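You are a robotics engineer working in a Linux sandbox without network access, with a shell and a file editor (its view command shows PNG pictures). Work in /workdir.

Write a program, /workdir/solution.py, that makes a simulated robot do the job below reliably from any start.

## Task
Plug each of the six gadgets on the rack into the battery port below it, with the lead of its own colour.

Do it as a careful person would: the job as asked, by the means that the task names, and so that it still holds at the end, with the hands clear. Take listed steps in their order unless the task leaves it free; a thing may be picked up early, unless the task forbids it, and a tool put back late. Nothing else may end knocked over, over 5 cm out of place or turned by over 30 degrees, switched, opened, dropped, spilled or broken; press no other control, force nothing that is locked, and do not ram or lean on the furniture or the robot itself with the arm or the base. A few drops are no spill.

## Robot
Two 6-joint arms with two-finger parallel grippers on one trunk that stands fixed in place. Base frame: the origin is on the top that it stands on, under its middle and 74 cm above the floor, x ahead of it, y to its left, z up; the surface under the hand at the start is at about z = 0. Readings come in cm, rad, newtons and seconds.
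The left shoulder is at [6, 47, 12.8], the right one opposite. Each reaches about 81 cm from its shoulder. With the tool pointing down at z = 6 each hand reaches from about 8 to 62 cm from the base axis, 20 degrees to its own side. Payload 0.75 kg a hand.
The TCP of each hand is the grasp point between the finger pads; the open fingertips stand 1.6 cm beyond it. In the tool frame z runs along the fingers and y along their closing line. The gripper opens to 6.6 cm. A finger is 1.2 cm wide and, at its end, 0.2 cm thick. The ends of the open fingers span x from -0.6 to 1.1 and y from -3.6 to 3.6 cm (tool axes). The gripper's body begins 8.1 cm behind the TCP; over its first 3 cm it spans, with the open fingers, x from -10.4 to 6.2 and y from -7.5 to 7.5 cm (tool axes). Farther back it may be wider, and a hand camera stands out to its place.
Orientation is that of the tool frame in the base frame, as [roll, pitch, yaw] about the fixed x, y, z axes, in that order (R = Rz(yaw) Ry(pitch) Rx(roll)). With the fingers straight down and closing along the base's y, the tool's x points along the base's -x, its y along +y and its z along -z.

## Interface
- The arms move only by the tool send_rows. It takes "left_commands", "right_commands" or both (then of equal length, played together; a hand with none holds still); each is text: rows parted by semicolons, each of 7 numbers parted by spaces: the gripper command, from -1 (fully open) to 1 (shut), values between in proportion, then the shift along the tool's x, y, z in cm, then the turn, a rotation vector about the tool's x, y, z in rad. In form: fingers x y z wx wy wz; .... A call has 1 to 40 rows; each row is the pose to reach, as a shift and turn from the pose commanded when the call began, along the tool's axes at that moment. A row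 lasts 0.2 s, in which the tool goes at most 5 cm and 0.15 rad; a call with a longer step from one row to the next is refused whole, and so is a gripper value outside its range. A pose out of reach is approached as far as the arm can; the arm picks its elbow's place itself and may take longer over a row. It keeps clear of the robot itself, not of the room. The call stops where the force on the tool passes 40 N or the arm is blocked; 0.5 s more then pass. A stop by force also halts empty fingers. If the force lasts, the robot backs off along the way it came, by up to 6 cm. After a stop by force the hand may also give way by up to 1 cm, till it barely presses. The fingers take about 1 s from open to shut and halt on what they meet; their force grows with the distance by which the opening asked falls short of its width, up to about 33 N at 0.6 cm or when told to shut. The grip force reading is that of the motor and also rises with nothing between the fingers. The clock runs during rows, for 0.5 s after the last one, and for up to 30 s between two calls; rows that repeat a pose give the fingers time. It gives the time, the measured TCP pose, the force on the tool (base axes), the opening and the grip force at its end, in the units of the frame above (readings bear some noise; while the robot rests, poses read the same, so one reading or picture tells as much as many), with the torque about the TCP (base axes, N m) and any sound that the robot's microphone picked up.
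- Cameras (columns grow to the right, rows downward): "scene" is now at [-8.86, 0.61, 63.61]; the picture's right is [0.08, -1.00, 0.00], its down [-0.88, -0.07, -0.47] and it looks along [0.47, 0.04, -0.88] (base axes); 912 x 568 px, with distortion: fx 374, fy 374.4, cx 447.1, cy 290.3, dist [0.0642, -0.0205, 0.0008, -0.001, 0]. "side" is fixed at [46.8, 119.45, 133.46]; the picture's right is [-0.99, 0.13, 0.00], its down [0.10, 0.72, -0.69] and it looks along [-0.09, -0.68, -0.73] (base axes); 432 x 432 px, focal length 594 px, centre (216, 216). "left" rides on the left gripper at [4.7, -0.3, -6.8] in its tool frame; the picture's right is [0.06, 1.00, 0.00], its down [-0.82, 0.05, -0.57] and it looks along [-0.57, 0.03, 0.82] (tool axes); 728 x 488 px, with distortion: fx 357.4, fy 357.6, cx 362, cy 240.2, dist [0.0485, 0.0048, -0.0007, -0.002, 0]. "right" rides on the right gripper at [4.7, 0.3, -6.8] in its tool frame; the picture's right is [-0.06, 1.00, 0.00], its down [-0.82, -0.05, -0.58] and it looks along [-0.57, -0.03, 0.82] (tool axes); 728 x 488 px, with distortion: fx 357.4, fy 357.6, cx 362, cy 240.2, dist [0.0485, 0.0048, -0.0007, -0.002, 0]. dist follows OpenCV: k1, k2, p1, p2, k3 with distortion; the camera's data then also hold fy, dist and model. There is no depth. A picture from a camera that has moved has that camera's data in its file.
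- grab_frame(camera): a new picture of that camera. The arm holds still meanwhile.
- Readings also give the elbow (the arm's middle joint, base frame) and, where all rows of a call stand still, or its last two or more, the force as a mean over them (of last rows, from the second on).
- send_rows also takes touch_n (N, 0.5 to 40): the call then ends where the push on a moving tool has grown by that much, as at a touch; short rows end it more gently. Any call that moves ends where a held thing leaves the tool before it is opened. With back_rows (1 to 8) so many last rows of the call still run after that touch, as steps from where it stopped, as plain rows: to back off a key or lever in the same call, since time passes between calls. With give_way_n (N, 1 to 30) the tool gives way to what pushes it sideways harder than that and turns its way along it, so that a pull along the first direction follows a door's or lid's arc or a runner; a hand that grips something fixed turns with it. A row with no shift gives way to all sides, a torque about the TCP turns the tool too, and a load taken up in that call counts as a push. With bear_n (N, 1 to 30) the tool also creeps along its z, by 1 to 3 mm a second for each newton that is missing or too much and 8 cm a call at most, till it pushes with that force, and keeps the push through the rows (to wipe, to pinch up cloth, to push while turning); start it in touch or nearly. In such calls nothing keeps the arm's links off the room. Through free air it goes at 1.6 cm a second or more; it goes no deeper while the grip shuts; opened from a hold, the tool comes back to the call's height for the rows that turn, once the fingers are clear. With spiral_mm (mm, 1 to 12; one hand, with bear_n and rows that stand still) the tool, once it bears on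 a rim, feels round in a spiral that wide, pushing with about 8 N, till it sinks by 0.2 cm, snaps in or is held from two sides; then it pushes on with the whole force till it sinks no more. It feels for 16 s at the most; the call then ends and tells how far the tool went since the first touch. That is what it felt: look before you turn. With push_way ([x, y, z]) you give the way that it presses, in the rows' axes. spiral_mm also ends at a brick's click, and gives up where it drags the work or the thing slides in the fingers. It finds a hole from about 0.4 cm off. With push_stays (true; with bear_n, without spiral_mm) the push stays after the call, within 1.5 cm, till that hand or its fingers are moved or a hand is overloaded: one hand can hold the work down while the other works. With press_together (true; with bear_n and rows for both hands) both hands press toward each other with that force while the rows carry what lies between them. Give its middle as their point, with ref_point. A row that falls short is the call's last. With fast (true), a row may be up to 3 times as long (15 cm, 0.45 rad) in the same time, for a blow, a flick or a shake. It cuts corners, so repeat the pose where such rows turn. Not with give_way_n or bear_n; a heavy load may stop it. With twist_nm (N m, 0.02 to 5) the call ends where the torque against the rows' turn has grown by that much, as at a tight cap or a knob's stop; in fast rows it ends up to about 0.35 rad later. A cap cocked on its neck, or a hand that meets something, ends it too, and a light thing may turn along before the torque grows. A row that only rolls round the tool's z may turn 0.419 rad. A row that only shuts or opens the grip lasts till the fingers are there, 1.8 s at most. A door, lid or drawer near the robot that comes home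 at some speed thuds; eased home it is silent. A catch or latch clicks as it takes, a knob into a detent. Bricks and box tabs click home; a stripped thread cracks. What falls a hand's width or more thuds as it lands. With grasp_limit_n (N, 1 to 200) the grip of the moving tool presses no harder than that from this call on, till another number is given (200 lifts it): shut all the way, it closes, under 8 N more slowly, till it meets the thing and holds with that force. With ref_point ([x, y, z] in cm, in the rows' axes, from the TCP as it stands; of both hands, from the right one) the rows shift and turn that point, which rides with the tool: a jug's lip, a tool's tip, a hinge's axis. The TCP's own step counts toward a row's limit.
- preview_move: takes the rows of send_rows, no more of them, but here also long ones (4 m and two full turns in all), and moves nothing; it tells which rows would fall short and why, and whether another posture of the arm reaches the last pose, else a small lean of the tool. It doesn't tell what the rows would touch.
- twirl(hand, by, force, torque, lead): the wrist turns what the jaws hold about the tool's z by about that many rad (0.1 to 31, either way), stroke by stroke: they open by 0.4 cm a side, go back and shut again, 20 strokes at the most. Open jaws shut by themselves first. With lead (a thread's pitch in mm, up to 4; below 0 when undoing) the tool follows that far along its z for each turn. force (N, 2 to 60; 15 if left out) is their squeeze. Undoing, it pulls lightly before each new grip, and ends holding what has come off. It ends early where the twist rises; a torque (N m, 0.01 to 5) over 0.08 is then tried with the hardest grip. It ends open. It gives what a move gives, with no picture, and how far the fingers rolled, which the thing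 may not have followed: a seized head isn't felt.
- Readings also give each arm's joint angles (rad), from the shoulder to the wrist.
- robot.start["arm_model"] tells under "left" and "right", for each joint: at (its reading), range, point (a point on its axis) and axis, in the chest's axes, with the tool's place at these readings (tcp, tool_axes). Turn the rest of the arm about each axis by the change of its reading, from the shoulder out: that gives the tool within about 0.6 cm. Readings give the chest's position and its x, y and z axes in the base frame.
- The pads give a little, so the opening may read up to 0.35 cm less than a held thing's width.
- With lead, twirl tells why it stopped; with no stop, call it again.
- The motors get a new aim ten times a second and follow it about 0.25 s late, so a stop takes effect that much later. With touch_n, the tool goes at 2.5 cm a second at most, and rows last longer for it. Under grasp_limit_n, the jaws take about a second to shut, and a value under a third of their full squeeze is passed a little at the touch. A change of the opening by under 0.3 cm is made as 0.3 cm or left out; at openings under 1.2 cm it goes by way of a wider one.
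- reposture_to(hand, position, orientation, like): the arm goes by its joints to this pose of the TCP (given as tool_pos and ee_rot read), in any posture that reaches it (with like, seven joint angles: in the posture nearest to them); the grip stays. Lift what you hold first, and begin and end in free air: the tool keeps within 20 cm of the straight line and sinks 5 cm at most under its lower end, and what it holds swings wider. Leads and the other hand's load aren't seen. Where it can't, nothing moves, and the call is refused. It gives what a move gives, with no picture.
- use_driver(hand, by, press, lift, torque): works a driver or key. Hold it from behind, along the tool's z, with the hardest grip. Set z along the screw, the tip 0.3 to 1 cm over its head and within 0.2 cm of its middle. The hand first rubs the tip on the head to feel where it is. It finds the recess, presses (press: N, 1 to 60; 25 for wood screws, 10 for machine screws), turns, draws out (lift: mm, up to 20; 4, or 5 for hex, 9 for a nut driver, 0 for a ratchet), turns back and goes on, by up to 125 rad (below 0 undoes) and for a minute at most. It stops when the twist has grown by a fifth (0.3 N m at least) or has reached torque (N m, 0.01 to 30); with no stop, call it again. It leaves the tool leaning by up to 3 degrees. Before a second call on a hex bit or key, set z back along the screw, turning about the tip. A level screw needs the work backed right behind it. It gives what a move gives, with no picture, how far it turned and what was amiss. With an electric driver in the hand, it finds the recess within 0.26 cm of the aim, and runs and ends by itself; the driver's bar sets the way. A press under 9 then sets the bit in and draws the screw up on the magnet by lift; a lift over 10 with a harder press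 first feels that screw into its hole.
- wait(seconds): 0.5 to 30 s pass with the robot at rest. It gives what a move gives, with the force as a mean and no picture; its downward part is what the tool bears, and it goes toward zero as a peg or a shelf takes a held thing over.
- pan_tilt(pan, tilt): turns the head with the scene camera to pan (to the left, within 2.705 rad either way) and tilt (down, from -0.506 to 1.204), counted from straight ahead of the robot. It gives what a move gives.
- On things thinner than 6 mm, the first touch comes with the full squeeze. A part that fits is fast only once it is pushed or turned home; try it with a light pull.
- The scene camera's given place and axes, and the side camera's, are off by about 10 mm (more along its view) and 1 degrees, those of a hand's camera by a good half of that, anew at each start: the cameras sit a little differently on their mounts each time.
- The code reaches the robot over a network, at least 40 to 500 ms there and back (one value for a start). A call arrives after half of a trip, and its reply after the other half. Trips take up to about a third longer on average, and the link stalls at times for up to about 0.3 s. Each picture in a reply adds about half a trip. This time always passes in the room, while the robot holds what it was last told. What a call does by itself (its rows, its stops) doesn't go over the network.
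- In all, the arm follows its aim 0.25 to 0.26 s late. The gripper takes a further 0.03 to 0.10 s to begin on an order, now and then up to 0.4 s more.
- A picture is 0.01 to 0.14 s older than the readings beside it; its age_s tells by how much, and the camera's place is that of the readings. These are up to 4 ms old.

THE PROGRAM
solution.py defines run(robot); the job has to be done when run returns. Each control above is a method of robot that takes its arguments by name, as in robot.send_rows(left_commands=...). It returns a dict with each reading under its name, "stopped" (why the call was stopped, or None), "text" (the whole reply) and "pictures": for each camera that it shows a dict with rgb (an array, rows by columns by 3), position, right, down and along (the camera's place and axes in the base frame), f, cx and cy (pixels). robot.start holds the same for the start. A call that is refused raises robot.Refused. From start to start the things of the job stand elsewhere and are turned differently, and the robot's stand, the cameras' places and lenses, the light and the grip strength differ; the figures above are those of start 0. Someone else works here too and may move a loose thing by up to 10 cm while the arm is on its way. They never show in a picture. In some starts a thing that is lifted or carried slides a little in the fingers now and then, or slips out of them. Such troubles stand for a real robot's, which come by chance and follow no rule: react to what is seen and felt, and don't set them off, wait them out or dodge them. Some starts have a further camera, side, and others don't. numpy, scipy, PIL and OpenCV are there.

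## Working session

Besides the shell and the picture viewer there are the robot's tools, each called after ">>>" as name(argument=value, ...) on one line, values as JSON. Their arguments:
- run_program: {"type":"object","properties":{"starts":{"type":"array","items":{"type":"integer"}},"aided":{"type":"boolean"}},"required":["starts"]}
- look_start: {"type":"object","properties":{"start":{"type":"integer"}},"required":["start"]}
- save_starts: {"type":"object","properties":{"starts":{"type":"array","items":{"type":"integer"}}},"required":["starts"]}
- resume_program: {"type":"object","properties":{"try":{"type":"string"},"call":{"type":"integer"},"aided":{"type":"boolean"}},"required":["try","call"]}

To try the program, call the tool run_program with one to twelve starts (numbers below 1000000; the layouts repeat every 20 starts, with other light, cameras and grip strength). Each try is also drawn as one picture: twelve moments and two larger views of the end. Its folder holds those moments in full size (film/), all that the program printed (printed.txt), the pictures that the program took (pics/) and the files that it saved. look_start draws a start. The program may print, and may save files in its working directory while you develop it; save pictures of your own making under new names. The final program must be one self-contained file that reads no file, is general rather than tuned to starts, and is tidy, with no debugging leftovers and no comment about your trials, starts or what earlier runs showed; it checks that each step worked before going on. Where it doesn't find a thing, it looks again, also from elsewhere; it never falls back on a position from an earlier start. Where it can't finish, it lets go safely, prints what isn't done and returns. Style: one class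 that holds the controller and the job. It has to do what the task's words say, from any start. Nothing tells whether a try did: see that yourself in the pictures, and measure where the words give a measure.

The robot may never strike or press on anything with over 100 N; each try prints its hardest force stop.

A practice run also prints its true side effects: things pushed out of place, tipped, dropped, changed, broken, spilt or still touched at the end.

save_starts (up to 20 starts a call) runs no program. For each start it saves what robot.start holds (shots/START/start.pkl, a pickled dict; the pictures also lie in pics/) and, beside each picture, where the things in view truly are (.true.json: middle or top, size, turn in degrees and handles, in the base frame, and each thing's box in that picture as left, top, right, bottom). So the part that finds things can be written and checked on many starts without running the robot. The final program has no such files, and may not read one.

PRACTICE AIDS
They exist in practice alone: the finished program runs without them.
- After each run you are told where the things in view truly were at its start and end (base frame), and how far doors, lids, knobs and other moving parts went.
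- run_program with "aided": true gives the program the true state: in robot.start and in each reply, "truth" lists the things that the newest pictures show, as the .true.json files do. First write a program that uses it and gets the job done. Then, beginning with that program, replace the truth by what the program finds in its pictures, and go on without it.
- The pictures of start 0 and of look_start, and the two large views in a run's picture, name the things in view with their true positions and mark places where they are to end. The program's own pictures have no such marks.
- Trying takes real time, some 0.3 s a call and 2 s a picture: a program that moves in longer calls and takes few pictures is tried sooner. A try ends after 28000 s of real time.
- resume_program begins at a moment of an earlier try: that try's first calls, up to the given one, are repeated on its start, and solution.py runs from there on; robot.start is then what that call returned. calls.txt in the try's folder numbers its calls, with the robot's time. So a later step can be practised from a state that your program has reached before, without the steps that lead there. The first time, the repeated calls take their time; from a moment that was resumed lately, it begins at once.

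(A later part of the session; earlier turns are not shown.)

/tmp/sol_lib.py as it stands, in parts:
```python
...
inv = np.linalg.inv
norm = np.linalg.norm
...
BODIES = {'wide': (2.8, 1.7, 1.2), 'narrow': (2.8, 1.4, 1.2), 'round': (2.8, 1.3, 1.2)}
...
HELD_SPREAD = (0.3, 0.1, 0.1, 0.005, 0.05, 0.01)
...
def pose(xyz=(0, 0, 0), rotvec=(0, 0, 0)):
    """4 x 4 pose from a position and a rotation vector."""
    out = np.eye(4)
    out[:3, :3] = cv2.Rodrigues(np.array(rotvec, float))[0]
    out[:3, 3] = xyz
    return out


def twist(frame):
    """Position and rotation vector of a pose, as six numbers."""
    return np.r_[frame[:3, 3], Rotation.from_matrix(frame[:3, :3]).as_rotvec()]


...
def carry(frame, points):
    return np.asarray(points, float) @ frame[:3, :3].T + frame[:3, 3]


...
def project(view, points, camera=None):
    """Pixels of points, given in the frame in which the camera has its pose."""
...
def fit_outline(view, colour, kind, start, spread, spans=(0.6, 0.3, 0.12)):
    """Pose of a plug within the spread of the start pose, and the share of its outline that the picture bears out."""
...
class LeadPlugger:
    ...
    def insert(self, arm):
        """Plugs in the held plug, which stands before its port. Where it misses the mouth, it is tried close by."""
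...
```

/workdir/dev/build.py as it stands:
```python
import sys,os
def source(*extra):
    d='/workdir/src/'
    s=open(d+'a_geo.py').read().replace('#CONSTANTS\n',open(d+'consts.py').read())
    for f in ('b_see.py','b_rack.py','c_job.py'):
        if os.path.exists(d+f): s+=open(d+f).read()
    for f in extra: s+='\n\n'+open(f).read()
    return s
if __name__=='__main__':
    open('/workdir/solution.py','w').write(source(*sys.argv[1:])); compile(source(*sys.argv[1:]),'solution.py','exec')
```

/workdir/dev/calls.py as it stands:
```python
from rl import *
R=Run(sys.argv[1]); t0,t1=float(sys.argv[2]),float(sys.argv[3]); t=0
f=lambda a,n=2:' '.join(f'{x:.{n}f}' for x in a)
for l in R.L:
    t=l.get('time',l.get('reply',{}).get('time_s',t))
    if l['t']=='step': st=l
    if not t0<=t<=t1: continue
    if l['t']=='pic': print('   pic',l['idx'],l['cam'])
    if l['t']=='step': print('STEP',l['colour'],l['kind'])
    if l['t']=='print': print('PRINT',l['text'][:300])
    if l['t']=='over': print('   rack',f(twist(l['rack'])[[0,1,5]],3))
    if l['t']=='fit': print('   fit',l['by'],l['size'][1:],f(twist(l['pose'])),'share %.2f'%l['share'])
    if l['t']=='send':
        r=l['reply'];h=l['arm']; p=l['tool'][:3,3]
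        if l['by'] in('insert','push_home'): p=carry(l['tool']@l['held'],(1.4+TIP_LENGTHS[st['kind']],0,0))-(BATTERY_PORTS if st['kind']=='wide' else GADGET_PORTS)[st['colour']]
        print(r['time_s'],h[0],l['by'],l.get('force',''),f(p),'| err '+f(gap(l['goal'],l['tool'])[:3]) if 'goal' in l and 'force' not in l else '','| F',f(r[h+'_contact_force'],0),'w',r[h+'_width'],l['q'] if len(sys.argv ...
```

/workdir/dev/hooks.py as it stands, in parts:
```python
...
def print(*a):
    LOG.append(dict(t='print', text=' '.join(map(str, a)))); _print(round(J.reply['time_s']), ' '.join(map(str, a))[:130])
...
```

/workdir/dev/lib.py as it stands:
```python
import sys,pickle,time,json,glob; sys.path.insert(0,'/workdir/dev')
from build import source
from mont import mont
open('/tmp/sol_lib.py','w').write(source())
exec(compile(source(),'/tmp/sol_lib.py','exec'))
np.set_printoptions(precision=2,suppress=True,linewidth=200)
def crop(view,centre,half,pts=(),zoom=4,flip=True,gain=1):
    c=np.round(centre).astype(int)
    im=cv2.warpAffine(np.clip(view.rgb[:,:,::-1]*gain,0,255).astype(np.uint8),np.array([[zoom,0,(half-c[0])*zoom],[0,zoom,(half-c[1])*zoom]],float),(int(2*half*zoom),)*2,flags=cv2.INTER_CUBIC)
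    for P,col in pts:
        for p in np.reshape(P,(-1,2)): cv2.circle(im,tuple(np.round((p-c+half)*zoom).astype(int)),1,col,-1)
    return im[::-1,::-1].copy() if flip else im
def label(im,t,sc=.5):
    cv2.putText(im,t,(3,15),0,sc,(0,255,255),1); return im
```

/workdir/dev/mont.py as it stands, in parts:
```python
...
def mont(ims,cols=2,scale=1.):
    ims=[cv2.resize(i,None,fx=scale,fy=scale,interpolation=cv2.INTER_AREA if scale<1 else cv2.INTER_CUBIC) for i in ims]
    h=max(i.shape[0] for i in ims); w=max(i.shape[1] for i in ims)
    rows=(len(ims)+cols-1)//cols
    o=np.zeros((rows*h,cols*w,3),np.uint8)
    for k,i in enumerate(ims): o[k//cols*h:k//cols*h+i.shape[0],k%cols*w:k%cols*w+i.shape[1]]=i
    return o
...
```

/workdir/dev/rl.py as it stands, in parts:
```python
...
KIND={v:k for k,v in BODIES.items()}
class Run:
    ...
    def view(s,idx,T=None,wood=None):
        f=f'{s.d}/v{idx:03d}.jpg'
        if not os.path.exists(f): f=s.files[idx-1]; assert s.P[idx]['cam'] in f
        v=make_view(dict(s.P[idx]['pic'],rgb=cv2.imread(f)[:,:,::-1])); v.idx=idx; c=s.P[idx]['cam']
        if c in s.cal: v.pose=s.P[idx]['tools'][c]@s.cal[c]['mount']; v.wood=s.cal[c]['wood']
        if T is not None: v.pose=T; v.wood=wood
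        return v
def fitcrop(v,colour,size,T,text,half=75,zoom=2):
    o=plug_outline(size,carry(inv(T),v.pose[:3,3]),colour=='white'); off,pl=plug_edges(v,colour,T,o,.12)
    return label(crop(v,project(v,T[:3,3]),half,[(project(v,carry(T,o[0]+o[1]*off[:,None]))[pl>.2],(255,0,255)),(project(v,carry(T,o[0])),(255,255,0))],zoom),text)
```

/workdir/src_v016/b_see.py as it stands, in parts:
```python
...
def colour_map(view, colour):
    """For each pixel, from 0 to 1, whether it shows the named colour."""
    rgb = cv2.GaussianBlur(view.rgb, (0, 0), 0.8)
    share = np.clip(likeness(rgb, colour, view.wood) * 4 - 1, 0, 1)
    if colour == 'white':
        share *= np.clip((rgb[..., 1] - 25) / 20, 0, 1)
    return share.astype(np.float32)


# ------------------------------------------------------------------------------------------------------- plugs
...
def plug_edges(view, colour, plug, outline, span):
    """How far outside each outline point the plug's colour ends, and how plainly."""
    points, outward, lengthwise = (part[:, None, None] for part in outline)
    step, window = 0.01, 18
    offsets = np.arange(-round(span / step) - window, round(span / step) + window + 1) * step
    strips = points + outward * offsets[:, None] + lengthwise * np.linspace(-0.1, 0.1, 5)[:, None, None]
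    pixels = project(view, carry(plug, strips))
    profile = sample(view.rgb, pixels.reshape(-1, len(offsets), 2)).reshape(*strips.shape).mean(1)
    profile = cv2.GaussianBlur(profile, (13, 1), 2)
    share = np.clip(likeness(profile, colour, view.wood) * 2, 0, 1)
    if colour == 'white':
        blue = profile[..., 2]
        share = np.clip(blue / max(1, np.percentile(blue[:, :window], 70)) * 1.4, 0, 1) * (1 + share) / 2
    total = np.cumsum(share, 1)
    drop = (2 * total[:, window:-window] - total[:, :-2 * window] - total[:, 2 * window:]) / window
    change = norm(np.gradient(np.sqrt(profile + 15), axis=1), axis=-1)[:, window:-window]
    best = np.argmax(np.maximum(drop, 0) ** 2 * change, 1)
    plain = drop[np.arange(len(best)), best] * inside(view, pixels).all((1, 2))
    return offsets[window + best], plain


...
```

```bash
cd /workdir && sed -i "s/if l\['by'\] in('insert','push_home'): p=/if l['by'] in('insert','push_home') and l['held'] is not None: p=/" dev/calls.py; python3 dev/calls.py 016_start73 385 449 | cut -c1-130; cat > dev/heldpics.py <<'E'
from rl import *
R=Run(sys.argv[1]); ids=[int(x) for x in sys.argv[2:]]; ims=[]
for i in ids:
    F=[l for l in R.fits if l['views'][0][0]==i]
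    if not F: continue
    l=max(F,key=lambda l:l['share']); v=R.view(*l['views'][0])
    ims.append(fitcrop(v,l['colour'],l['size'],l['pose'],f"{i} {l['by']} {l['share']:.2f}",half=110,zoom=2))
    t=R.P[i]['truth'].get(f"{l['colour']} {KIND[l['size']]} plug"); c=R.P[i]['cam']
    if t: print(i,'true',carry(inv(R.cal[c]['rack']),t['middle']) if 'middle' in t else t,'fit',twist(l['pose']))
cv2.imwrite('/workdir/pics/h.png',mont(ims,3))
E
cd dev; cat mont.py; python3 heldpics.py 016_start73 55 56 58 60 62 64
```

```text
387.3 r push_home 12 0.42 -0.00 0.03  | F -13 0 -5 w 1.6   
390.9 r push_home 15 0.69 -0.02 0.06  | F -15 0 -6 w 1.6   
394.4 r push_home 18 0.92 -0.02 0.09  | F -16 -3 -4 w 1.6  snap 
396.4 r push_home 0.0 0.95 -0.02 0.07  | F 1 0 -6 w 1.6   
397.6 r let_go  -1.36 -3.05 4.50  | F 0 -1 -2 w 2.8   
399.6 r let_go  -3.25 -3.06 15.82 | err 0.02 -0.02 -0.02 | F 0 0 -4 w 2.8   
STEP white narrow
   pic 53 scene
   rack 37.650 -9.267 0.009
402.3 r hover  -14.13 -5.96 12.87 | err 0.07 0.04 0.22 | F 1 1 3 w 6.58   
   pic 54 right
   fit hover (1.4, 1.2) 2.00 -3.00 8.20 0.00 0.00 0.00 share 0.00
   fit hover (1.4, 1.2) -12.48 -6.42 0.55 -0.02 -0.00 -0.27 share 0.98
   fit hover (1.4, 1.2) -2.56 -1.87 0.62 0.00 -0.01 3.08 share 0.35
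   fit hover (1.4, 1.2) -15.90 -6.00 0.60 0.00 0.00 2.97 share 0.00
   fit hover (1.4, 1.2) -7.23 -1.47 0.60 0.00 -0.01 2.91 share 0.32
   fit hover (1.4, 1.2) -12.65 0.04 0.60 0.00 0.00 -0.26 share 0.31
405.3 r pick  -12.92 -6.25 4.11 | err 0.00 0.04 0.16 | F 0 3 3 w 2.55   
   pic 55 right
   fit pick (1.4, 1.2) -12.52 -6.38 0.52 -0.01 0.01 -0.27 share 0.98
407.1 r pick  -12.54 -6.34 2.43 | err 0.04 0.03 -0.03 | F 0 2 3 w 2.55   
408.3 r pick  -12.54 -6.43 1.99 | err 0.03 -0.07 0.04 | F 1 1 3 w 2.55   
409.5 r pick  -12.48 -6.43 1.97  | F 1 1 5 w 1.29   
410.9 r pick  -13.15 -6.39 4.90 | err -0.09 -0.12 -0.01 | F -0 -0 -4 w 1.29   
   pic 56 right
   fit check_held (1.4, 1.2) -13.16 -6.38 3.40 -0.00 0.01 -0.27 share 0.84
   fit check_held (1.4, 1.2) -13.15 -6.37 3.39 -0.00 0.01 -0.26 share 0.80
   fit check_held (1.4, 1.2) -13.13 -6.37 3.35 -0.00 0.01 -0.26 share 0.79
414.3 r connect  -1.20 -3.00 9.74 | err -0.10 0.01 0.03 | F -4 -7 -1 w 1.29   
   pic 57 scene
   rack 37.650 -9.267 0.009
   pic 58 right
   fit check_held (1.4, 1.2) -1.10 -2.98 8.10 -0.00 -0.04 0.00 share 0.47
   fit check_held (1.4, 1.2) -0.89 -2.97 8.09 0.00 -0.04 -0.01 share 0.45
   fit check_held (1.4, 1.2) -0.78 -2.97 8.00 0.00 -0.08 -0.01 share 0.46
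   fit check_held (1.4, 1.2) -0.73 -2.97 7.92 0.00 -0.12 -0.01 share 0.48
416.9 r set_on  0.52 -3.05 9.70 | err -0.05 0.00 0.03 | F -5 -7 -0 w 1.29   
417.9 r set_on  1.07 -3.13 9.64 | err 0.00 -0.08 -0.03 | F -5 -8 -2 w 1.29   
418.9 r set_on  1.40 -3.01 9.70 | err -0.02 0.01 0.02 | F -6 -7 -1 w 1.29   
419.9 r set_on  1.75 -3.02 9.60 | err 0.03 0.02 -0.07 | F -6 -7 -2 w 1.29   
422.3 r push_home 3 0.26 -0.14 -0.04  | F -9 -7 -3 w 1.29   
424.9 r push_home 8 0.26 -0.14 -0.04  | F -12 -3 -1 w 1.29   
427.3 r push_home 12 0.28 -0.15 -0.03  | F -17 -2 -0 w 1.29   
430.9 r push_home 15 0.34 -0.14 -0.08  | F -19 -1 0 w 1.29   
434.3 r push_home 18 0.40 -0.15 -0.11  | F -17 2 1 w 1.29   
438.5 l hold_rack  2.06 14.12 9.08 | err 0.08 0.00 0.14 | F 1 -1 2 w 0.39   
440.1 l hold_rack  2.15 13.99 7.77 | err 0.17 -0.14 0.33 | F 1 -1 8 w 0.39   
442.5 l hold_rack -0.24 2.15 13.99 7.77  | F 1 -0 17 w 0.39   
445.4 l hold_rack -8 1.95 13.94 7.75  | F 7 3 19 w 0.5   
448.8 r push_home 21 0.80 -0.16 0.07  | F -16 1 0 w 1.29   
import sys,cv2,numpy as np
def mont(ims,cols=2,scale=1.):
    ims=[cv2.resize(i,None,fx=scale,fy=scale,interpolation=cv2.INTER_AREA if scale<1 else cv2.INTER_CUBIC) for i in ims]
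    h=max(i.shape[0] for i in ims); w=max(i.shape[1] for i in ims)
    rows=(len(ims)+cols-1)//cols
    o=np.zeros((rows*h,cols*w,3),np.uint8)
    for k,i in enumerate(ims): o[k//cols*h:k//cols*h+i.shape[0],k%cols*w:k%cols*w+i.shape[1]]=i
    return o
if __name__=='__main__':
    out,cols,scale=sys.argv[1],int(sys.argv[2]),float(sys.argv[3])
    ims=[]
    for f in sys.argv[4:]:
        i=cv2.imread(f); cv2.putText(i,f.split('/')[-1][:-4],(5,22),0,0.7,(0,255,255),2); ims.append(i)
    cv2.imwrite(out,mont(ims,cols,scale))
55 true {'name': 'white narrow plug', 'centre': [24.0, -15.1, 0.6], 'size': [1.4, 1.2, 4.2], 'yaw': -104.0, 'tilt': 90, 'foot_top_z': [0.0, 1.2]} fit [-12.52  -6.38   0.52  -0.01   0.01  -0.27]
56 true {'name': 'white narrow plug', 'centre': [23.3, -15.1, 3.5], 'size': [1.4, 1.2, 4.2], 'yaw': -104.0, 'tilt': 90, 'foot_top_z': [2.9, 4.1]} fit [-13.16  -6.38   3.4   -0.     0.01  -0.27]
58 true {'name': 'white narrow plug', 'centre': [35.3, -11.4, 7.9], 'size': [1.4, 1.2, 4.2], 'yaw': -90.0, 'tilt': 117, 'foot_top_z': [6.4, 9.5]} fit [-0.73 -2.97  7.92  0.   -0.12 -0.01]
60 true {'name': 'white narrow plug', 'centre': [35.5, -11.3, 8.6], 'size': [1.4, 1.2, 4.2], 'yaw': -89.0, 'tilt': 138, 'foot_top_z': [6.6, 10.6]} fit [-0.87 -2.87  8.75  0.01 -0.12  0.01]
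62 true {'name': 'white narrow plug', 'centre': [35.9, -11.2, 8.6], 'size': [1.4, 1.2, 4.2], 'yaw': -89.0, 'tilt': 135, 'foot_top_z': [6.7, 10.6]} fit [-0.51 -2.88  8.58  0.01 -0.18  0.02]
64 true {'name': 'white narrow plug', 'centre': [26.6, -16.8, 0.6], 'size': [1.4, 1.2, 4.2], 'yaw': -118.0, 'tilt': 90, 'foot_top_z': [0.0, 1.2]} fit [-2.94 -3.21  0.64 -0.    0.   -3.04]
```

View /workdir/pics/h.png

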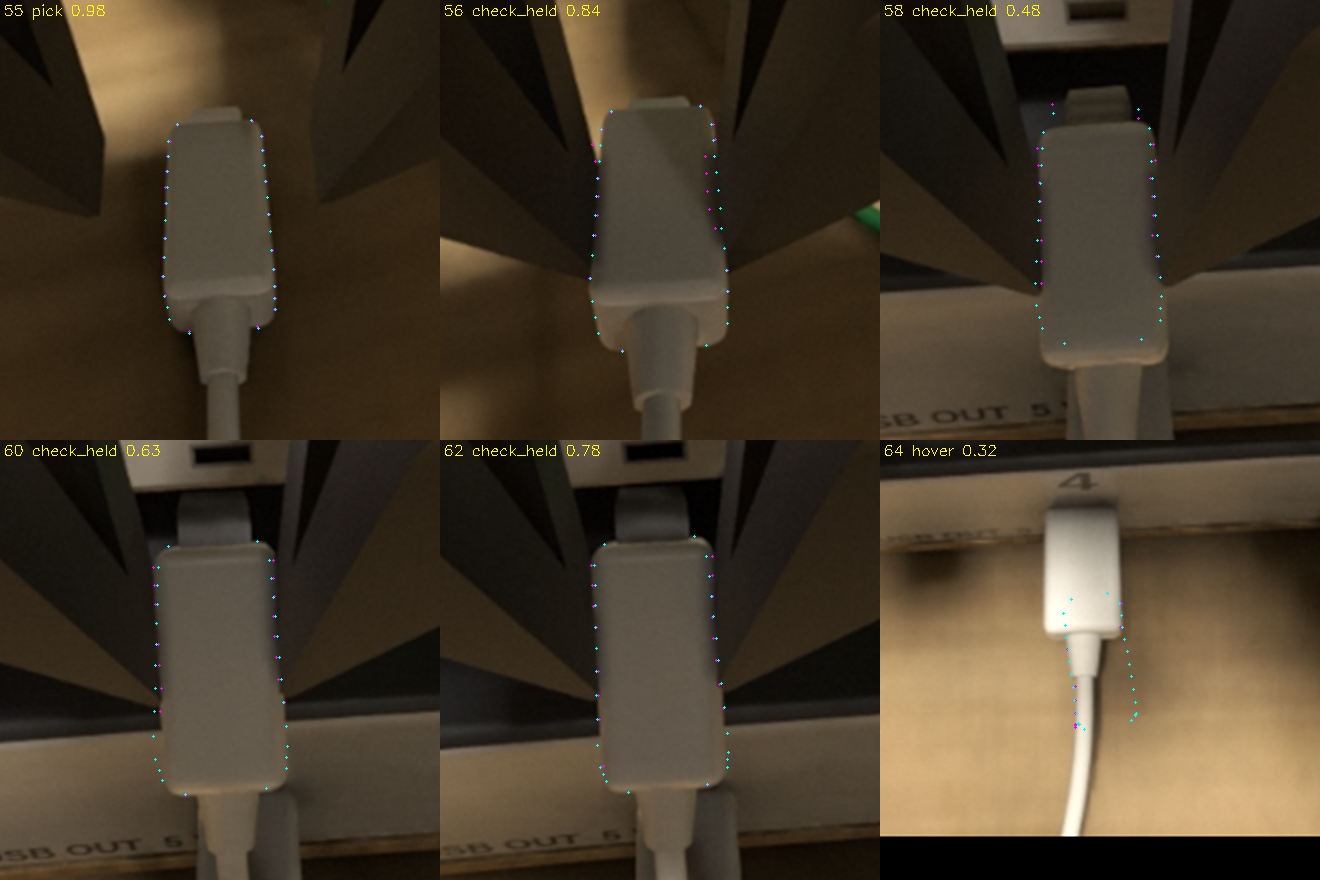

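```bash
cd /workdir && cat > dev/heldset.py <<'E'
from rl import *
def cases(pat):
    for d in sorted(sum((glob.glob('/workdir/runs/'+p) for p in pat.split(',')),[])):
        R=Run(d); done=set(); held={}; n=0
        for l in R.L:
            if l['t']=='step': step=(l['colour'],l['kind']); n=0
            if l['t']=='send':
                held[l['arm']]=l['held']; by=l['by']
            if l['t']=='fit' and l['by']=='check_held':
                i=l['views'][0][0]
                if i in done: continue
                done.add(i); c=R.P[i]['cam']; t=R.P[i]['truth'].get(f"{step[0]} {step[1]} plug")
                tool=R.P[i]['tools'][c]
                yield SimpleNamespace(R=R,i=i,colour=step[0],kind=step[1],by=by,truth=t,start=l['start'],tool=tool,share=l['share'],pose=l['pose'],v=l['views'][0],cam=c)
if __name__=='__main__':
    S={}
    for c in cases(sys.argv[1]):
        if c.by!='pick':
            tilt=c.truth and c.truth['tilt']
            if c.share<.8 or tilt and abs(tilt-90)>4: print(c.R.name,c.i,c.colour,c.kind,c.by,round(c.share,2),tilt,round(-twist(c.pose)[4]*57.3))
        S.setdefault((c.colour,c.kind,c.by=='pick'),[]).append(c.share)
    for k,v in sorted(S.items()): print(k,len(v),np.percentile(v,(0,10,50)))
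E
cd dev; python3 heldset.py '015*,016*'
```

```text
015_2 59 white narrow connect 0.76 91 1
015_26 66 white wide lay_lead 0.88 85 -3
015_26 72 white narrow connect 0.67 90 0
015_37 58 white narrow connect 0.74 92 2
015_37 84 red wide lay_lead 0.96 95 2
015_44 48 green narrow insert 0.66 110 7
015_44 50 green narrow insert 0.8 105 22
015_44 54 green narrow insert 0.94 109 16
015_44 62 green narrow insert 0.93 101 7
015_44 74 white narrow connect 0.59 91 1
015_45 68 white narrow connect 0.74 91 1
015_47 71 white narrow connect 0.78 90 4
015_49 58 white narrow connect 0.75 91 4
015_52 36 yellow wide insert 0.71 None -5
015_52 52 green wide lay_lead 0.95 96 3
015_52 70 white narrow connect 0.58 91 1
015_53 26 yellow wide insert 0.33 None -3
015_53 28 yellow wide insert 0.33 None -3
015_53 30 yellow wide insert 0.33 None -3
015_53 32 yellow wide insert 0.3 None -3
015_53 73 white narrow connect 0.77 90 1
015_54 67 white wide lay_lead 0.99 99 4
015_54 73 white narrow connect 0.78 91 2
015_54 105 orange round connect 0.92 96 3
015_56 68 white narrow connect 0.68 91 1
016_54 68 white narrow connect 0.77 91 1
016_61 73 white narrow connect 0.51 91 5
016_61 75 white narrow insert 0.53 87 0
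016_61 77 white narrow insert 0.65 88 0
016_61 83 blue wide lay_lead 0.93 98 4
016_61 91 blue narrow insert 0.88 95 -1
016_62 24 yellow wide lay_lead 0.35 None 1
016_62 58 white wide lay_lead 0.99 95 2
016_62 64 white narrow connect 0.74 91 1
016_62 66 white narrow insert 0.74 90 1
016_62 92 red wide lay_lead 0.95 96 3
016_64 46 green narrow connect 0.93 96 2
016_64 58 white narrow connect 0.78 91 1
016_66 74 white narrow connect 0.7 90 1
016_71 58 white narrow connect 0.77 90 0
016_71 96 orange wide lay_lead 0.99 95 2
016_72 68 white narrow connect 0.72 91 0
016_73 58 white narrow connect 0.47 117 2
016_73 60 white narrow insert 0.62 138 4
016_73 62 white narrow insert 0.7 135 4
016_73 70 white narrow connect 0.72 90 1
016_75 60 white narrow connect 0.77 91 0
016_77 58 white narrow connect 0.72 91 4
016_77 98 orange wide insert 0.88 85 -6
016_78 50 green wide lay_lead 0.87 124 7
016_78 52 green wide insert 0.93 119 5
016_78 54 green wide insert 0.94 115 3
016_78 56 green wide insert 0.93 112 1
016_78 58 green wide insert 0.93 112 0
016_78 82 white narrow connect 0.61 91 1
('blue', 'narrow', False) 27 [0.87 0.89 0.93]
('blue', 'narrow', True) 24 [0.85 0.92 0.95]
('blue', 'wide', False) 24 [0.93 0.94 0.98]
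('blue', 'wide', True) 31 [0.9  0.91 0.95]
('green', 'narrow', False) 33 [0.66 0.86 0.91]
('green', 'narrow', True) 25 [0.89 0.91 0.94]
('green', 'wide', False) 29 [0.87 0.93 0.96]
('green', 'wide', True) 49 [0.91 0.92 0.96]
('orange', 'round', False) 24 [0.81 0.87 0.92]
('orange', 'round', True) 24 [0.84 0.87 0.93]
('orange', 'wide', False) 25 [0.83 0.88 0.93]
('orange', 'wide', True) 25 [0.85 0.88 0.94]
('red', 'narrow', False) 27 [0.89 0.9  0.93]
('red', 'narrow', True) 24 [0.92 0.93 0.96]
('red', 'wide', False) 24 [0.9  0.92 0.96]
('red', 'wide', True) 48 [0.91 0.94 0.97]
('white', 'narrow', False) 30 [0.47 0.58 0.73]
('white', 'narrow', True) 25 [0.74 0.77 0.88]
('white', 'wide', False) 24 [0.83 0.88 0.97]
('white', 'wide', True) 27 [0.35 0.75 0.88]
('yellow', 'round', False) 23 [0.93 0.94 0.95]
('yellow', 'round', True) 23 [0.83 0.87 0.94]
('yellow', 'wide', False) 32 [0.3  0.33 0.96]
('yellow', 'wide', True) 26 [0.86 0.91 0.96]
```

```bash
cd /workdir/dev && cat > /tmp/q.py <<'E'
import sys; sys.path.insert(0,'/workdir/dev')
from heldset import *
out=[]
for c in cases('014*,015*,016*'):
    if not c.truth: continue
    v=c.R.view(*c.v)
    ctr=np.round(project(v,c.start[:3,3])).astype(int)
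    out.append(dict(name=c.R.name,i=c.i,colour=c.colour,kind=c.kind,by=c.by,truth=c.truth,start=c.start,tool=c.tool,view=SimpleNamespace(**{**vars(v),'rgb':v.rgb.astype(np.uint8)}),rack=c.R.cal[c.cam]['rack']))
pickle.dump(out,open('/tmp/held.pkl','wb')); print(len(out))
E
python3 /tmp/q.py; cat > /tmp/q2.py <<'E'
import sys; sys.path.insert(0,'/workdir/dev')
from rl import *
D=pickle.load(open('/tmp/held.pkl','rb')); E={}
for d in D:
    c=SimpleNamespace(**d); v=c.view; v.rgb=v.rgb.astype(np.float32)
    if c.by=='pick': v.rgb=None; continue
    F=[fit_outline(v,c.colour,c.kind,c.start@pose(rotvec=(0,p,0)),(.3,.1,.2,.005,.3,.01),(.3,.12,.12)) for p in (0,-.35,-.7)]
    b=max(F,key=lambda f:f[1]); est=-twist(b[0])[4]*57.3; t=c.truth['tilt']-90
    E.setdefault((c.colour,c.kind),[]).append(est-t)
    if abs(t)>6 or abs(est-t)>9: print(c.name,c.i,c.colour,c.kind,t,[(round(-twist(f[0])[4]*57.3),round(float(f[1]),2)) for f in F])
    v.rgb=None
for k,e in sorted(E.items()): print(k,np.percentile(e,(0,10,50,90,100)))
E
python3 /tmp/q2.py
```

```text
733
014_31 74 blue narrow -10 [(-11, 0.84), (-11, 0.84), (3, 0.69)]
015_44 48 green narrow 20 [(-5, 0.57), (19, 0.74), (43, 0.57)]
015_44 50 green narrow 15 [(12, 0.89), (37, 0.78), (40, 0.79)]
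015_44 52 green narrow -2 [(-23, 0.87), (22, 0.66), (9, 0.62)]
015_44 54 green narrow 19 [(-2, 0.85), (22, 0.95), (24, 0.95)]
015_44 62 green narrow 11 [(9, 0.95), (9, 0.95), (10, 0.95)]
015_44 74 white narrow 1 [(1, 0.58), (11, 0.52), (21, 0.61)]
015_52 70 white narrow 1 [(25, 0.54), (28, 0.54), (38, 0.62)]
015_54 67 white wide 9 [(6, 0.99), (7, 0.98), (8, 0.97)]
016_61 73 white narrow 1 [(15, 0.51), (31, 0.46), (37, 0.46)]
016_61 83 blue wide 8 [(5, 0.94), (6, 0.94), (10, 0.91)]
016_62 52 green narrow 2 [(-8, 0.87), (-4, 0.87), (-3, 0.86)]
016_66 58 green narrow 2 [(-7, 0.89), (-3, 0.89), (-4, 0.89)]
016_73 58 white narrow 27 [(30, 0.47), (38, 0.58), (43, 0.62)]
016_73 60 white narrow 48 [(34, 0.7), (25, 0.74), (38, 0.7)]
016_73 62 white narrow 45 [(19, 0.79), (19, 0.75), (35, 0.85)]
016_78 50 green wide 34 [(15, 0.95), (15, 0.95), (36, 0.96)]
016_78 52 green wide 29 [(11, 0.95), (28, 0.97), (28, 0.97)]
016_78 54 green wide 25 [(7, 0.94), (25, 0.98), (25, 0.98)]
016_78 56 green wide 22 [(3, 0.95), (22, 0.98), (22, 0.98)]
016_78 58 green wide 22 [(1, 0.93), (21, 0.97), (22, 0.97)]
('blue', 'narrow') [-6.27 -5.37 -1.72 -0.12  0.56]
('blue', 'wide') [-3.34 -2.68 -1.83 -1.06 -0.51]
('green', 'narrow') [-21.17  -6.08  -1.88   0.87   4.  ]
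('green', 'wide') [-3.24 -2.64 -1.81 -0.23  2.11]
('orange', 'round') [-1.28 -0.69  0.98  2.98  4.11]
('orange', 'wide') [-2.41 -1.49 -0.31  0.48  1.98]
('red', 'narrow') [-6.58 -2.84 -0.67  0.91  2.02]
('red', 'wide') [-2.93 -2.67 -1.56 -0.6  -0.17]
('white', 'narrow') [-22.62   0.62   3.13  12.23  36.93]
('white', 'wide') [-2.87 -1.66 -0.75  1.36  1.86]
('yellow', 'wide') [-2.43 -2.3  -1.78 -1.26 -1.13]
```

```bash
cd /workdir/dev && cat > /tmp/q2.py <<'E'
import sys; sys.path.insert(0,'/workdir/dev')
from rl import *
D=pickle.load(open('/tmp/held.pkl','rb')); ims=[]
W=[d for d in D if d['colour']=='white']; pickle.dump(W,open('/tmp/white.pkl','wb'))
for d in W:
    c=SimpleNamespace(**d); v=c.view
    if c.by=='pick' or c.kind!='narrow' or c.name<'015_44': continue
    v.rgb=v.rgb.astype(np.float32)
    p,s=fit_outline(v,c.colour,c.kind,c.start,HELD_SPREAD,(.25,.12))
    ims.append(fitcrop(v,c.colour,BODIES[c.kind],c.start,f"{c.name} {c.i} {s:.2f} t{c.truth['tilt']}",half=100,zoom=1.6)[:,60:260].copy()); label(ims[-1],'') 
    ims[-1][:20]=0; label(ims[-1],f"{c.name} {c.i} {s:.2f} t{c.truth['tilt']}")
cv2.imwrite('/workdir/pics/h.png',mont(ims[:24],8))
E
python3 /tmp/q2.py
```

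```text
(no output)
```

View /workdir/pics/h.png

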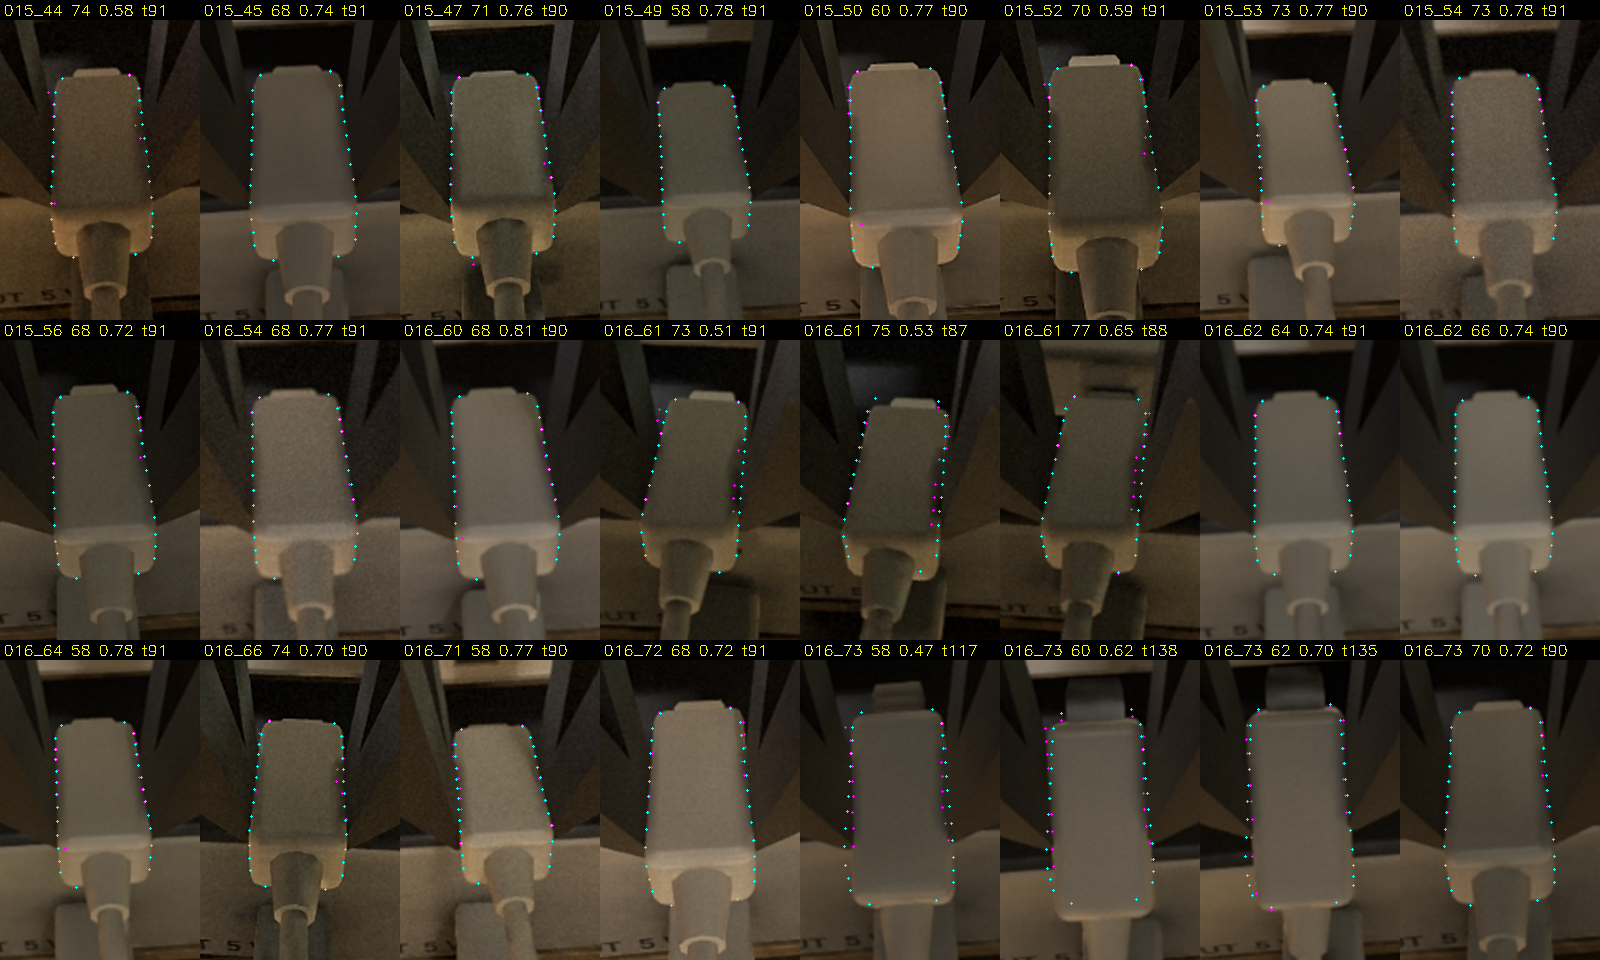

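```bash
cd /workdir/dev && cat > /tmp/q2.py <<'E'
import sys; sys.path.insert(0,'/workdir/dev')
from build import source
import pickle
S=source()
def variant(w,sc):
    s=S.replace("    best = np.argmax(np.maximum(drop, 0) ** 2 * change, 1)\n",f"""    if colour == 'white':
        level = np.log(profile + 15)
        drop = np.maximum(drop, {w} * np.minimum(1, norm(level[:, window + 6:6 - window] - level[:, window - 6:-6 - window], axis=-1) / {sc}))
    best = np.argmax(np.maximum(drop, 0) ** 2 * change, 1)
""")
    g={}; exec(s,g); return g
W=pickle.load(open('/tmp/white.pkl','rb'))
import numpy as np
np.set_printoptions(precision=2,suppress=True,linewidth=200)
from types import SimpleNamespace
for w,sc in ((0,1),(.4,.2),(.6,.25),(.8,.3),(1,.3)):
    g=SimpleNamespace(**variant(w,sc)); E={};SH={}; bad=[]
    for d in W:
        c=SimpleNamespace(**d); v=c.view; v.rgb=v.rgb.astype(np.float32)
        kept=g.fit_outline(v,c.colour,c.kind,c.start,g.HELD_SPREAD,(.25,.12))
        F=[g.fit_outline(v,c.colour,c.kind,c.start@g.pose(rotvec=(0,p,0)),(.3,.1,.2,.005,.3,.01),(.3,.12,.12)) for p in (0,-.35,-.7)]
        b=max(F,key=lambda f:f[1]); est=-g.twist(b[0])[4]*57.3; t=c.truth['tilt']-90
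        E.setdefault((c.by=='pick',c.kind),[]).append(est-t)
        if abs(t)<5: SH.setdefault((c.by=='pick',c.kind),[]).append(kept[1])
        if abs(t)>6 or abs(est-t)>9: bad.append((c.name,c.i,c.kind[0],t,round(est),round(float(b[1]),2),round(float(kept[1]),2)))
    print(w,sc,bad)
    for k,e in sorted(E.items()): print('  ',k,np.percentile(e,(0,10,50,90,100)),np.percentile(SH[k],(0,10,50)))
E
python3 /tmp/q2.py
```

```text
0 1 [('014_26', 64, 'w', -7, -7, 0.86, 0.81), ('015_26', 64, 'w', -7, -8, 0.9, 0.79), ('015_44', 74, 'n', 1, 21, 0.61, 0.58), ('015_52', 70, 'n', 1, 38, 0.62, 0.59), ('015_54', 67, 'w', 9, 6, 0.99, 0.98), ('016_61', 67, 'w', -2, 9, 0.44, 0.35), ('016_61', 73, 'n', 1, 15, 0.51, 0.51), ('016_73', 58, 'n', 27, 43, 0.62, 0.47), ('016_73', 60, 'n', 48, 25, 0.74, 0.62), ('016_73', 62, 'n', 45, 35, 0.85, 0.7)]
   (False, 'narrow') [-22.62   0.62   3.13  12.23  36.93] [0.51 0.59 0.74]
   (False, 'wide') [-2.87 -1.66 -0.75  1.36  1.86] [0.81 0.83 0.96]
   (True, 'narrow') [-2.03 -0.92 -0.18  1.28  3.22] [0.7  0.77 0.89]
   (True, 'wide') [-3.56 -2.94 -1.73 -0.44 11.4 ] [0.35 0.79 0.88]
0.4 0.2 [('014_26', 64, 'w', -7, -8, 0.93, 0.78), ('015_26', 64, 'w', -7, -6, 0.83, 0.81), ('015_54', 67, 'w', 9, 6, 0.99, 0.98), ('016_61', 67, 'w', -2, 39, 0.78, 0.78), ('016_73', 58, 'n', 27, 26, 0.88, 0.78), ('016_73', 60, 'n', 48, 23, 0.93, 0.85), ('016_73', 62, 'n', 45, 34, 0.97, 0.86)]
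   (False, 'narrow') [-25.4   -1.27  -0.31   0.9    7.97] [0.85 0.87 0.98]
   (False, 'wide') [-2.52 -1.79 -0.35  1.69  2.62] [0.83 0.91 0.96]
   (True, 'narrow') [-2.56 -1.55 -0.62  0.3   1.27] [0.81 0.84 0.9 ]
   (True, 'wide') [-2.78 -2.3  -1.78 -0.76 41.36] [0.78 0.9  0.92]
0.6 0.25 [('014_26', 64, 'w', -7, -8, 0.92, 0.78), ('015_26', 64, 'w', -7, -6, 0.83, 0.81), ('015_54', 67, 'w', 9, 6, 0.97, 0.97), ('015_56', 62, 'w', -1, 9, 0.96, 0.95), ('016_61', 62, 'w', 3, 28, 0.9, 0.9), ('016_73', 58, 'n', 27, 27, 0.87, 0.79), ('016_73', 60, 'n', 48, 40, 0.94, 0.85), ('016_73', 62, 'n', 45, 35, 0.96, 0.85)]
   (False, 'narrow') [-9.65 -1.63 -0.59  0.88  1.69] [0.86 0.92 0.98]
   (False, 'wide') [-3.23 -1.85 -0.55  1.9  24.82] [0.82 0.89 0.94]
   (True, 'narrow') [-2.67 -1.73 -0.92  0.18  1.8 ] [0.84 0.84 0.91]
   (True, 'wide') [-3.04 -2.35 -1.65 -0.69  1.2 ] [0.78 0.91 0.92]
0.8 0.3 [('014_26', 64, 'w', -7, -8, 0.9, 0.78), ('015_26', 64, 'w', -7, -6, 0.83, 0.81), ('015_54', 67, 'w', 9, 6, 0.97, 0.97), ('015_56', 62, 'w', -1, 9, 0.96, 0.95), ('016_73', 58, 'n', 27, 27, 0.87, 0.8), ('016_73', 60, 'n', 48, 37, 0.94, 0.84), ('016_73', 62, 'n', 45, 36, 0.96, 0.85)]
   (False, 'narrow') [-10.97  -1.34  -0.51   0.62   1.28] [0.86 0.9  0.98]
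   (False, 'wide') [-3.43 -1.92 -0.85  1.66 10.09] [0.83 0.89 0.95]
   (True, 'narrow') [-2.49 -2.   -0.98 -0.2   1.89] [0.83 0.84 0.91]
   (True, 'wide') [-2.96 -2.32 -1.75 -0.88  1.27] [0.82 0.91 0.92]
1 0.3 [('014_26', 64, 'w', -7, -8, 0.9, 0.78), ('015_26', 64, 'w', -7, -6, 0.83, 0.81), ('015_54', 67, 'w', 9, 6, 0.97, 0.97), ('015_56', 62, 'w', -1, 9, 0.96, 0.95), ('016_73', 58, 'n', 27, 28, 0.9, 0.8), ('016_73', 60, 'n', 48, 37, 0.94, 0.84), ('016_73', 62, 'n', 45, 35, 0.96, 0.85)]
   (False, 'narrow') [-10.97  -1.4   -0.44   0.62   1.49] [0.86 0.9  0.98]
   (False, 'wide') [-3.43 -1.92 -0.85  1.66 10.09] [0.83 0.89 0.95]
   (True, 'narrow') [-2.49 -2.   -0.98  0.32  2.1 ] [0.83 0.84 0.91]
   (True, 'wide') [-2.96 -2.33 -1.81 -0.81  1.27] [0.82 0.91 0.92]
```

```bash
cd /workdir/dev && cat > /tmp/q2.py <<'E'
import sys; sys.path.insert(0,'/workdir/dev')
from build import source
import pickle
S=source()
def variant(w,sc):
    s=S.replace("    best = np.argmax(np.maximum(drop, 0) ** 2 * change, 1)\n",f"""    level = np.log(profile + 15)
    drop = np.maximum(drop, {w} * np.minimum(1, norm(level[:, window + 6:6 - window] - level[:, window - 6:-6 - window], axis=-1) / {sc}))
    best = np.argmax(np.maximum(drop, 0) ** 2 * change, 1)
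""")
    g={}; exec(s,g); return g
W=pickle.load(open('/tmp/held.pkl','rb'))
import numpy as np
np.set_printoptions(precision=2,suppress=True,linewidth=200)
from types import SimpleNamespace
for w,sc in ((.7,.3),):
    g=SimpleNamespace(**variant(w,sc)); E={};SH={}; bad=[]
    for d in W:
        c=SimpleNamespace(**d); v=SimpleNamespace(**vars(c.view)); v.rgb=v.rgb.astype(np.float32)
        kept=g.fit_outline(v,c.colour,c.kind,c.start,g.HELD_SPREAD,(.25,.12))
        F=[g.fit_outline(v,c.colour,c.kind,c.start@g.pose(rotvec=(0,p,0)),(.3,.1,.2,.005,.3,.01),(.3,.12,.12)) for p in (0,-.35,-.7)]
        b=max(F,key=lambda f:f[1]); est=-g.twist(b[0])[4]*57.3; t=c.truth['tilt']-90
        k=(c.by=='pick',c.colour,c.kind)
        E.setdefault(k,[]).append(est-t)
        if abs(t)<5: SH.setdefault(k,[]).append((kept[1],b[1]-kept[1]))
        if abs(t)>6 or abs(est-t)>9: print(c.name,c.i,c.colour,c.kind,t,round(est),round(float(b[1]),2),'kept',round(float(kept[1]),2),round(-g.twist(kept[0])[4]*57.3))
    for k,e in sorted(E.items()): print('  ',k,np.percentile(e,(0,10,50,90,100)),np.percentile(np.array(SH[k])[:,0],(0,10,50)),np.percentile(np.array(SH[k])[:,1],(50,90,100)))
E
python3 /tmp/q2.py
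```

```text
014_2 79 blue wide -9 -10 0.9 kept 0.85 -8
014_2 90 blue wide -9 -6 0.79 kept 0.79 -5
014_21 80 blue narrow 0 28 0.77 kept 0.68 1
014_21 82 blue narrow 1 10 0.84 kept 0.85 5
014_21 86 red narrow 0 28 0.77 kept 0.79 -1
014_26 26 red wide -7 -2 0.88 kept 0.87 -1
014_26 56 green narrow 1 12 0.87 kept 0.87 4
014_26 64 white wide -7 -8 0.9 kept 0.78 -5
014_31 72 blue narrow -24 -17 0.84 kept 0.71 -4
014_31 74 blue narrow -10 -8 0.97 kept 0.93 -6
014_31 82 red wide -7 -9 0.95 kept 0.94 -8
014_37 38 green wide -5 32 0.86 kept 0.78 -6
014_37 67 blue wide -7 -4 0.88 kept 0.88 -3
014_39 40 green wide -7 1 0.82 kept 0.83 0
014_39 74 blue narrow 3 29 0.81 kept 0.79 4
014_39 84 red wide -7 -4 0.84 kept 0.82 -3
015_2 83 red wide -7 -8 0.91 kept 0.89 -6
015_2 95 orange wide 0 18 0.88 kept 0.86 1
015_26 26 red wide -7 0 0.85 kept 0.84 0
015_26 48 green wide 0 30 0.82 kept 0.8 -2
015_26 64 white wide -7 -6 0.83 kept 0.81 -5
015_37 38 green wide -5 17 0.74 kept 0.73 -4
015_37 66 blue wide -5 34 0.89 kept 0.87 -1
015_44 38 green wide -3 10 0.84 kept 0.81 6
015_44 48 green narrow 20 27 0.76 kept 0.71 2
015_44 50 green narrow 15 13 0.85 kept 0.79 5
015_44 52 green narrow -2 11 0.85 kept 0.82 2
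015_44 54 green narrow 19 32 0.85 kept 0.86 4
015_44 60 green narrow 0 25 0.9 kept 0.93 1
015_44 62 green narrow 11 25 0.93 kept 0.87 10
015_44 84 blue narrow 0 33 0.77 kept 0.74 2
015_44 94 red wide -7 -7 0.85 kept 0.87 -7
015_44 100 red narrow 0 23 0.82 kept 0.77 0
015_45 26 red wide -7 -9 0.98 kept 0.98 -8
015_45 80 blue narrow 2 21 0.85 kept 0.88 5
015_47 26 red wide -7 -8 0.87 kept 0.89 -8
015_47 49 green wide -4 6 0.85 kept 0.83 4
015_47 57 green narrow 1 32 0.84 kept 0.82 2
015_47 81 blue narrow 0 31 0.75 kept 0.73 3
015_47 83 blue narrow 1 32 0.84 kept 0.78 5
015_47 85 blue narrow 2 20 0.79 kept 0.8 5
015_47 103 orange round 2 17 0.84 kept 0.82 2
015_49 38 green wide -7 0 0.88 kept 0.85 0
015_49 70 blue narrow 1 10 0.95 kept 0.94 5
015_50 38 green wide -7 -7 0.91 kept 0.89 -6
015_50 80 red wide -7 -8 0.89 kept 0.86 -7
015_52 50 green wide -5 25 0.84 kept 0.8 3
015_52 58 green narrow 1 23 0.87 kept 0.87 1
015_52 80 blue narrow 0 23 0.82 kept 0.77 0
015_52 82 blue narrow 1 16 0.88 kept 0.81 5
015_52 88 red narrow 2 11 0.85 kept 0.84 5
015_54 61 green narrow 3 17 0.86 kept 0.78 5
015_54 67 white wide 9 6 0.97 kept 0.97 4
015_54 85 blue narrow 2 16 0.88 kept 0.87 4
015_56 62 white wide -1 9 0.96 kept 0.95 5
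015_56 80 blue narrow 1 11 0.93 kept 0.89 5
016_54 26 red wide -7 -8 0.9 kept 0.89 -7
016_61 26 red wide -7 3 0.84 kept 0.82 4
016_61 48 green wide -4 15 0.93 kept 0.91 -5
016_61 54 green narrow 0 32 0.8 kept 0.78 -1
016_61 56 green narrow 0 29 0.83 kept 0.77 1
016_61 62 white wide 3 28 0.9 kept 0.9 3
016_61 83 blue wide 8 7 0.92 kept 0.9 4
016_61 87 blue narrow 0 36 0.8 kept 0.76 0
016_62 82 blue narrow 2 12 0.95 kept 0.92 6
016_66 26 red wide -7 -3 0.8 kept 0.79 -2
016_66 58 green narrow 2 25 0.78 kept 0.78 2
016_71 78 red wide -7 -8 0.86 kept 0.86 -8
016_73 58 white narrow 27 27 0.87 kept 0.78 3
016_73 60 white narrow 48 40 0.94 kept 0.84 6
016_73 62 white narrow 45 36 0.96 kept 0.85 4
016_73 78 blue wide -4 7 0.82 kept 0.84 4
016_73 86 blue narrow 1 12 0.89 kept 0.88 5
016_73 102 red narrow 4 15 0.76 kept 0.78 2
016_75 46 green narrow 2 31 0.78 kept 0.83 2
016_75 74 blue narrow 0 29 0.84 kept 0.78 4
016_75 76 blue narrow 3 29 0.84 kept 0.75 5
016_75 84 red wide -7 -8 0.84 kept 0.83 -7
016_77 38 green wide -6 5 0.84 kept 0.73 -1
016_78 50 green wide 34 35 0.94 kept 0.85 6
016_78 52 green wide 29 28 0.97 kept 0.92 5
016_78 54 green wide 25 24 0.98 kept 0.93 3
016_78 56 green wide 22 22 0.96 kept 0.94 2
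016_78 58 green wide 22 21 0.97 kept 0.92 1
016_78 70 green narrow 2 44 0.81 kept 0.81 2
016_78 94 blue narrow 2 28 0.84 kept 0.84 5
016_78 102 red narrow 3 15 0.87 kept 0.87 6
016_78 114 orange round 1 25 0.86 kept 0.9 0
   (False, 'blue', 'narrow') [ 1.93  3.53  7.83 24.24 31.07] [0.75 0.79 0.86] [0.01 0.06 0.09]
   (False, 'blue', 'wide') [-2.94 -1.76 -0.92  0.09  2.12] [0.81 0.87 0.91] [0.   0.02 0.04]
   (False, 'green', 'narrow') [-3.1  -0.18  3.4  24.46 41.91] [0.77 0.79 0.85] [0.   0.04 0.09]
   (False, 'green', 'wide') [-2.64 -2.28 -1.    0.61  7.04] [0.8  0.87 0.92] [0.   0.02 0.07]
   (False, 'orange', 'round') [-2.39 -0.78  0.2   2.66 24.49] [0.78 0.83 0.88] [0.   0.03 0.04]
   (False, 'orange', 'wide') [-2.92 -2.01 -1.23  0.42  6.62] [0.76 0.85 0.89] [0.01 0.02 0.13]
   (False, 'red', 'narrow') [-1.94 -0.21  2.41  6.74 11.67] [0.78 0.81 0.86] [0.   0.03 0.1 ]
   (False, 'red', 'wide') [-2.25 -1.91 -1.18  0.11  1.57] [0.83 0.86 0.91] [0.   0.02 0.03]
   (False, 'white', 'narrow') [-9.17 -1.34 -0.55  0.63  1.28] [0.86 0.9  0.98] [0.   0.02 0.05]
   (False, 'white', 'wide') [-3.41 -1.85 -0.83  1.8  24.77] [0.83 0.89 0.95] [0.   0.02 0.09]
   (False, 'yellow', 'wide') [-2.41 -2.19 -1.29 -0.39 -0.17] [0.92 0.92 0.92] [0.01 0.01 0.01]
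   (True, 'blue', 'narrow') [-2.43 -1.93  0.91 29.67 35.71] [0.68 0.73 0.78] [0.01 0.06 0.09]
   (True, 'blue', 'wide') [-2.88 -2.29  0.14  6.21 39.17] [0.82 0.84 0.88] [0.   0.02 0.03]
   (True, 'green', 'narrow') [-3.51 -2.8  -1.3   0.69 31.85] [0.76 0.79 0.85] [0.   0.02 0.07]
   (True, 'green', 'wide') [-3.99 -1.66 -0.13 10.67 36.91] [0.75 0.81 0.87] [0.01 0.04 0.08]
   (True, 'orange', 'round') [-2.04 -1.63  0.35  3.57  5.65] [0.79 0.83 0.87] [0.01 0.03 0.08]
   (True, 'orange', 'wide') [-2.81 -2.74 -1.27  0.42 17.96] [0.85 0.86 0.89] [0.01 0.02 0.04]
   (True, 'red', 'narrow') [-4.8  -3.1  -1.71  0.41 27.55] [0.77 0.81 0.88] [0.   0.02 0.06]
   (True, 'red', 'wide') [-2.8  -2.06 -0.97  4.52 10.14] [0.83 0.87 0.93] [0.   0.02 0.03]
   (True, 'white', 'narrow') [-2.65 -1.83 -0.92 -0.2   2.31] [0.81 0.84 0.91] [0.   0.03 0.08]
   (True, 'white', 'wide') [-2.96 -2.28 -1.66 -0.89  0.95] [0.78 0.91 0.92] [0.   0.   0.05]
```

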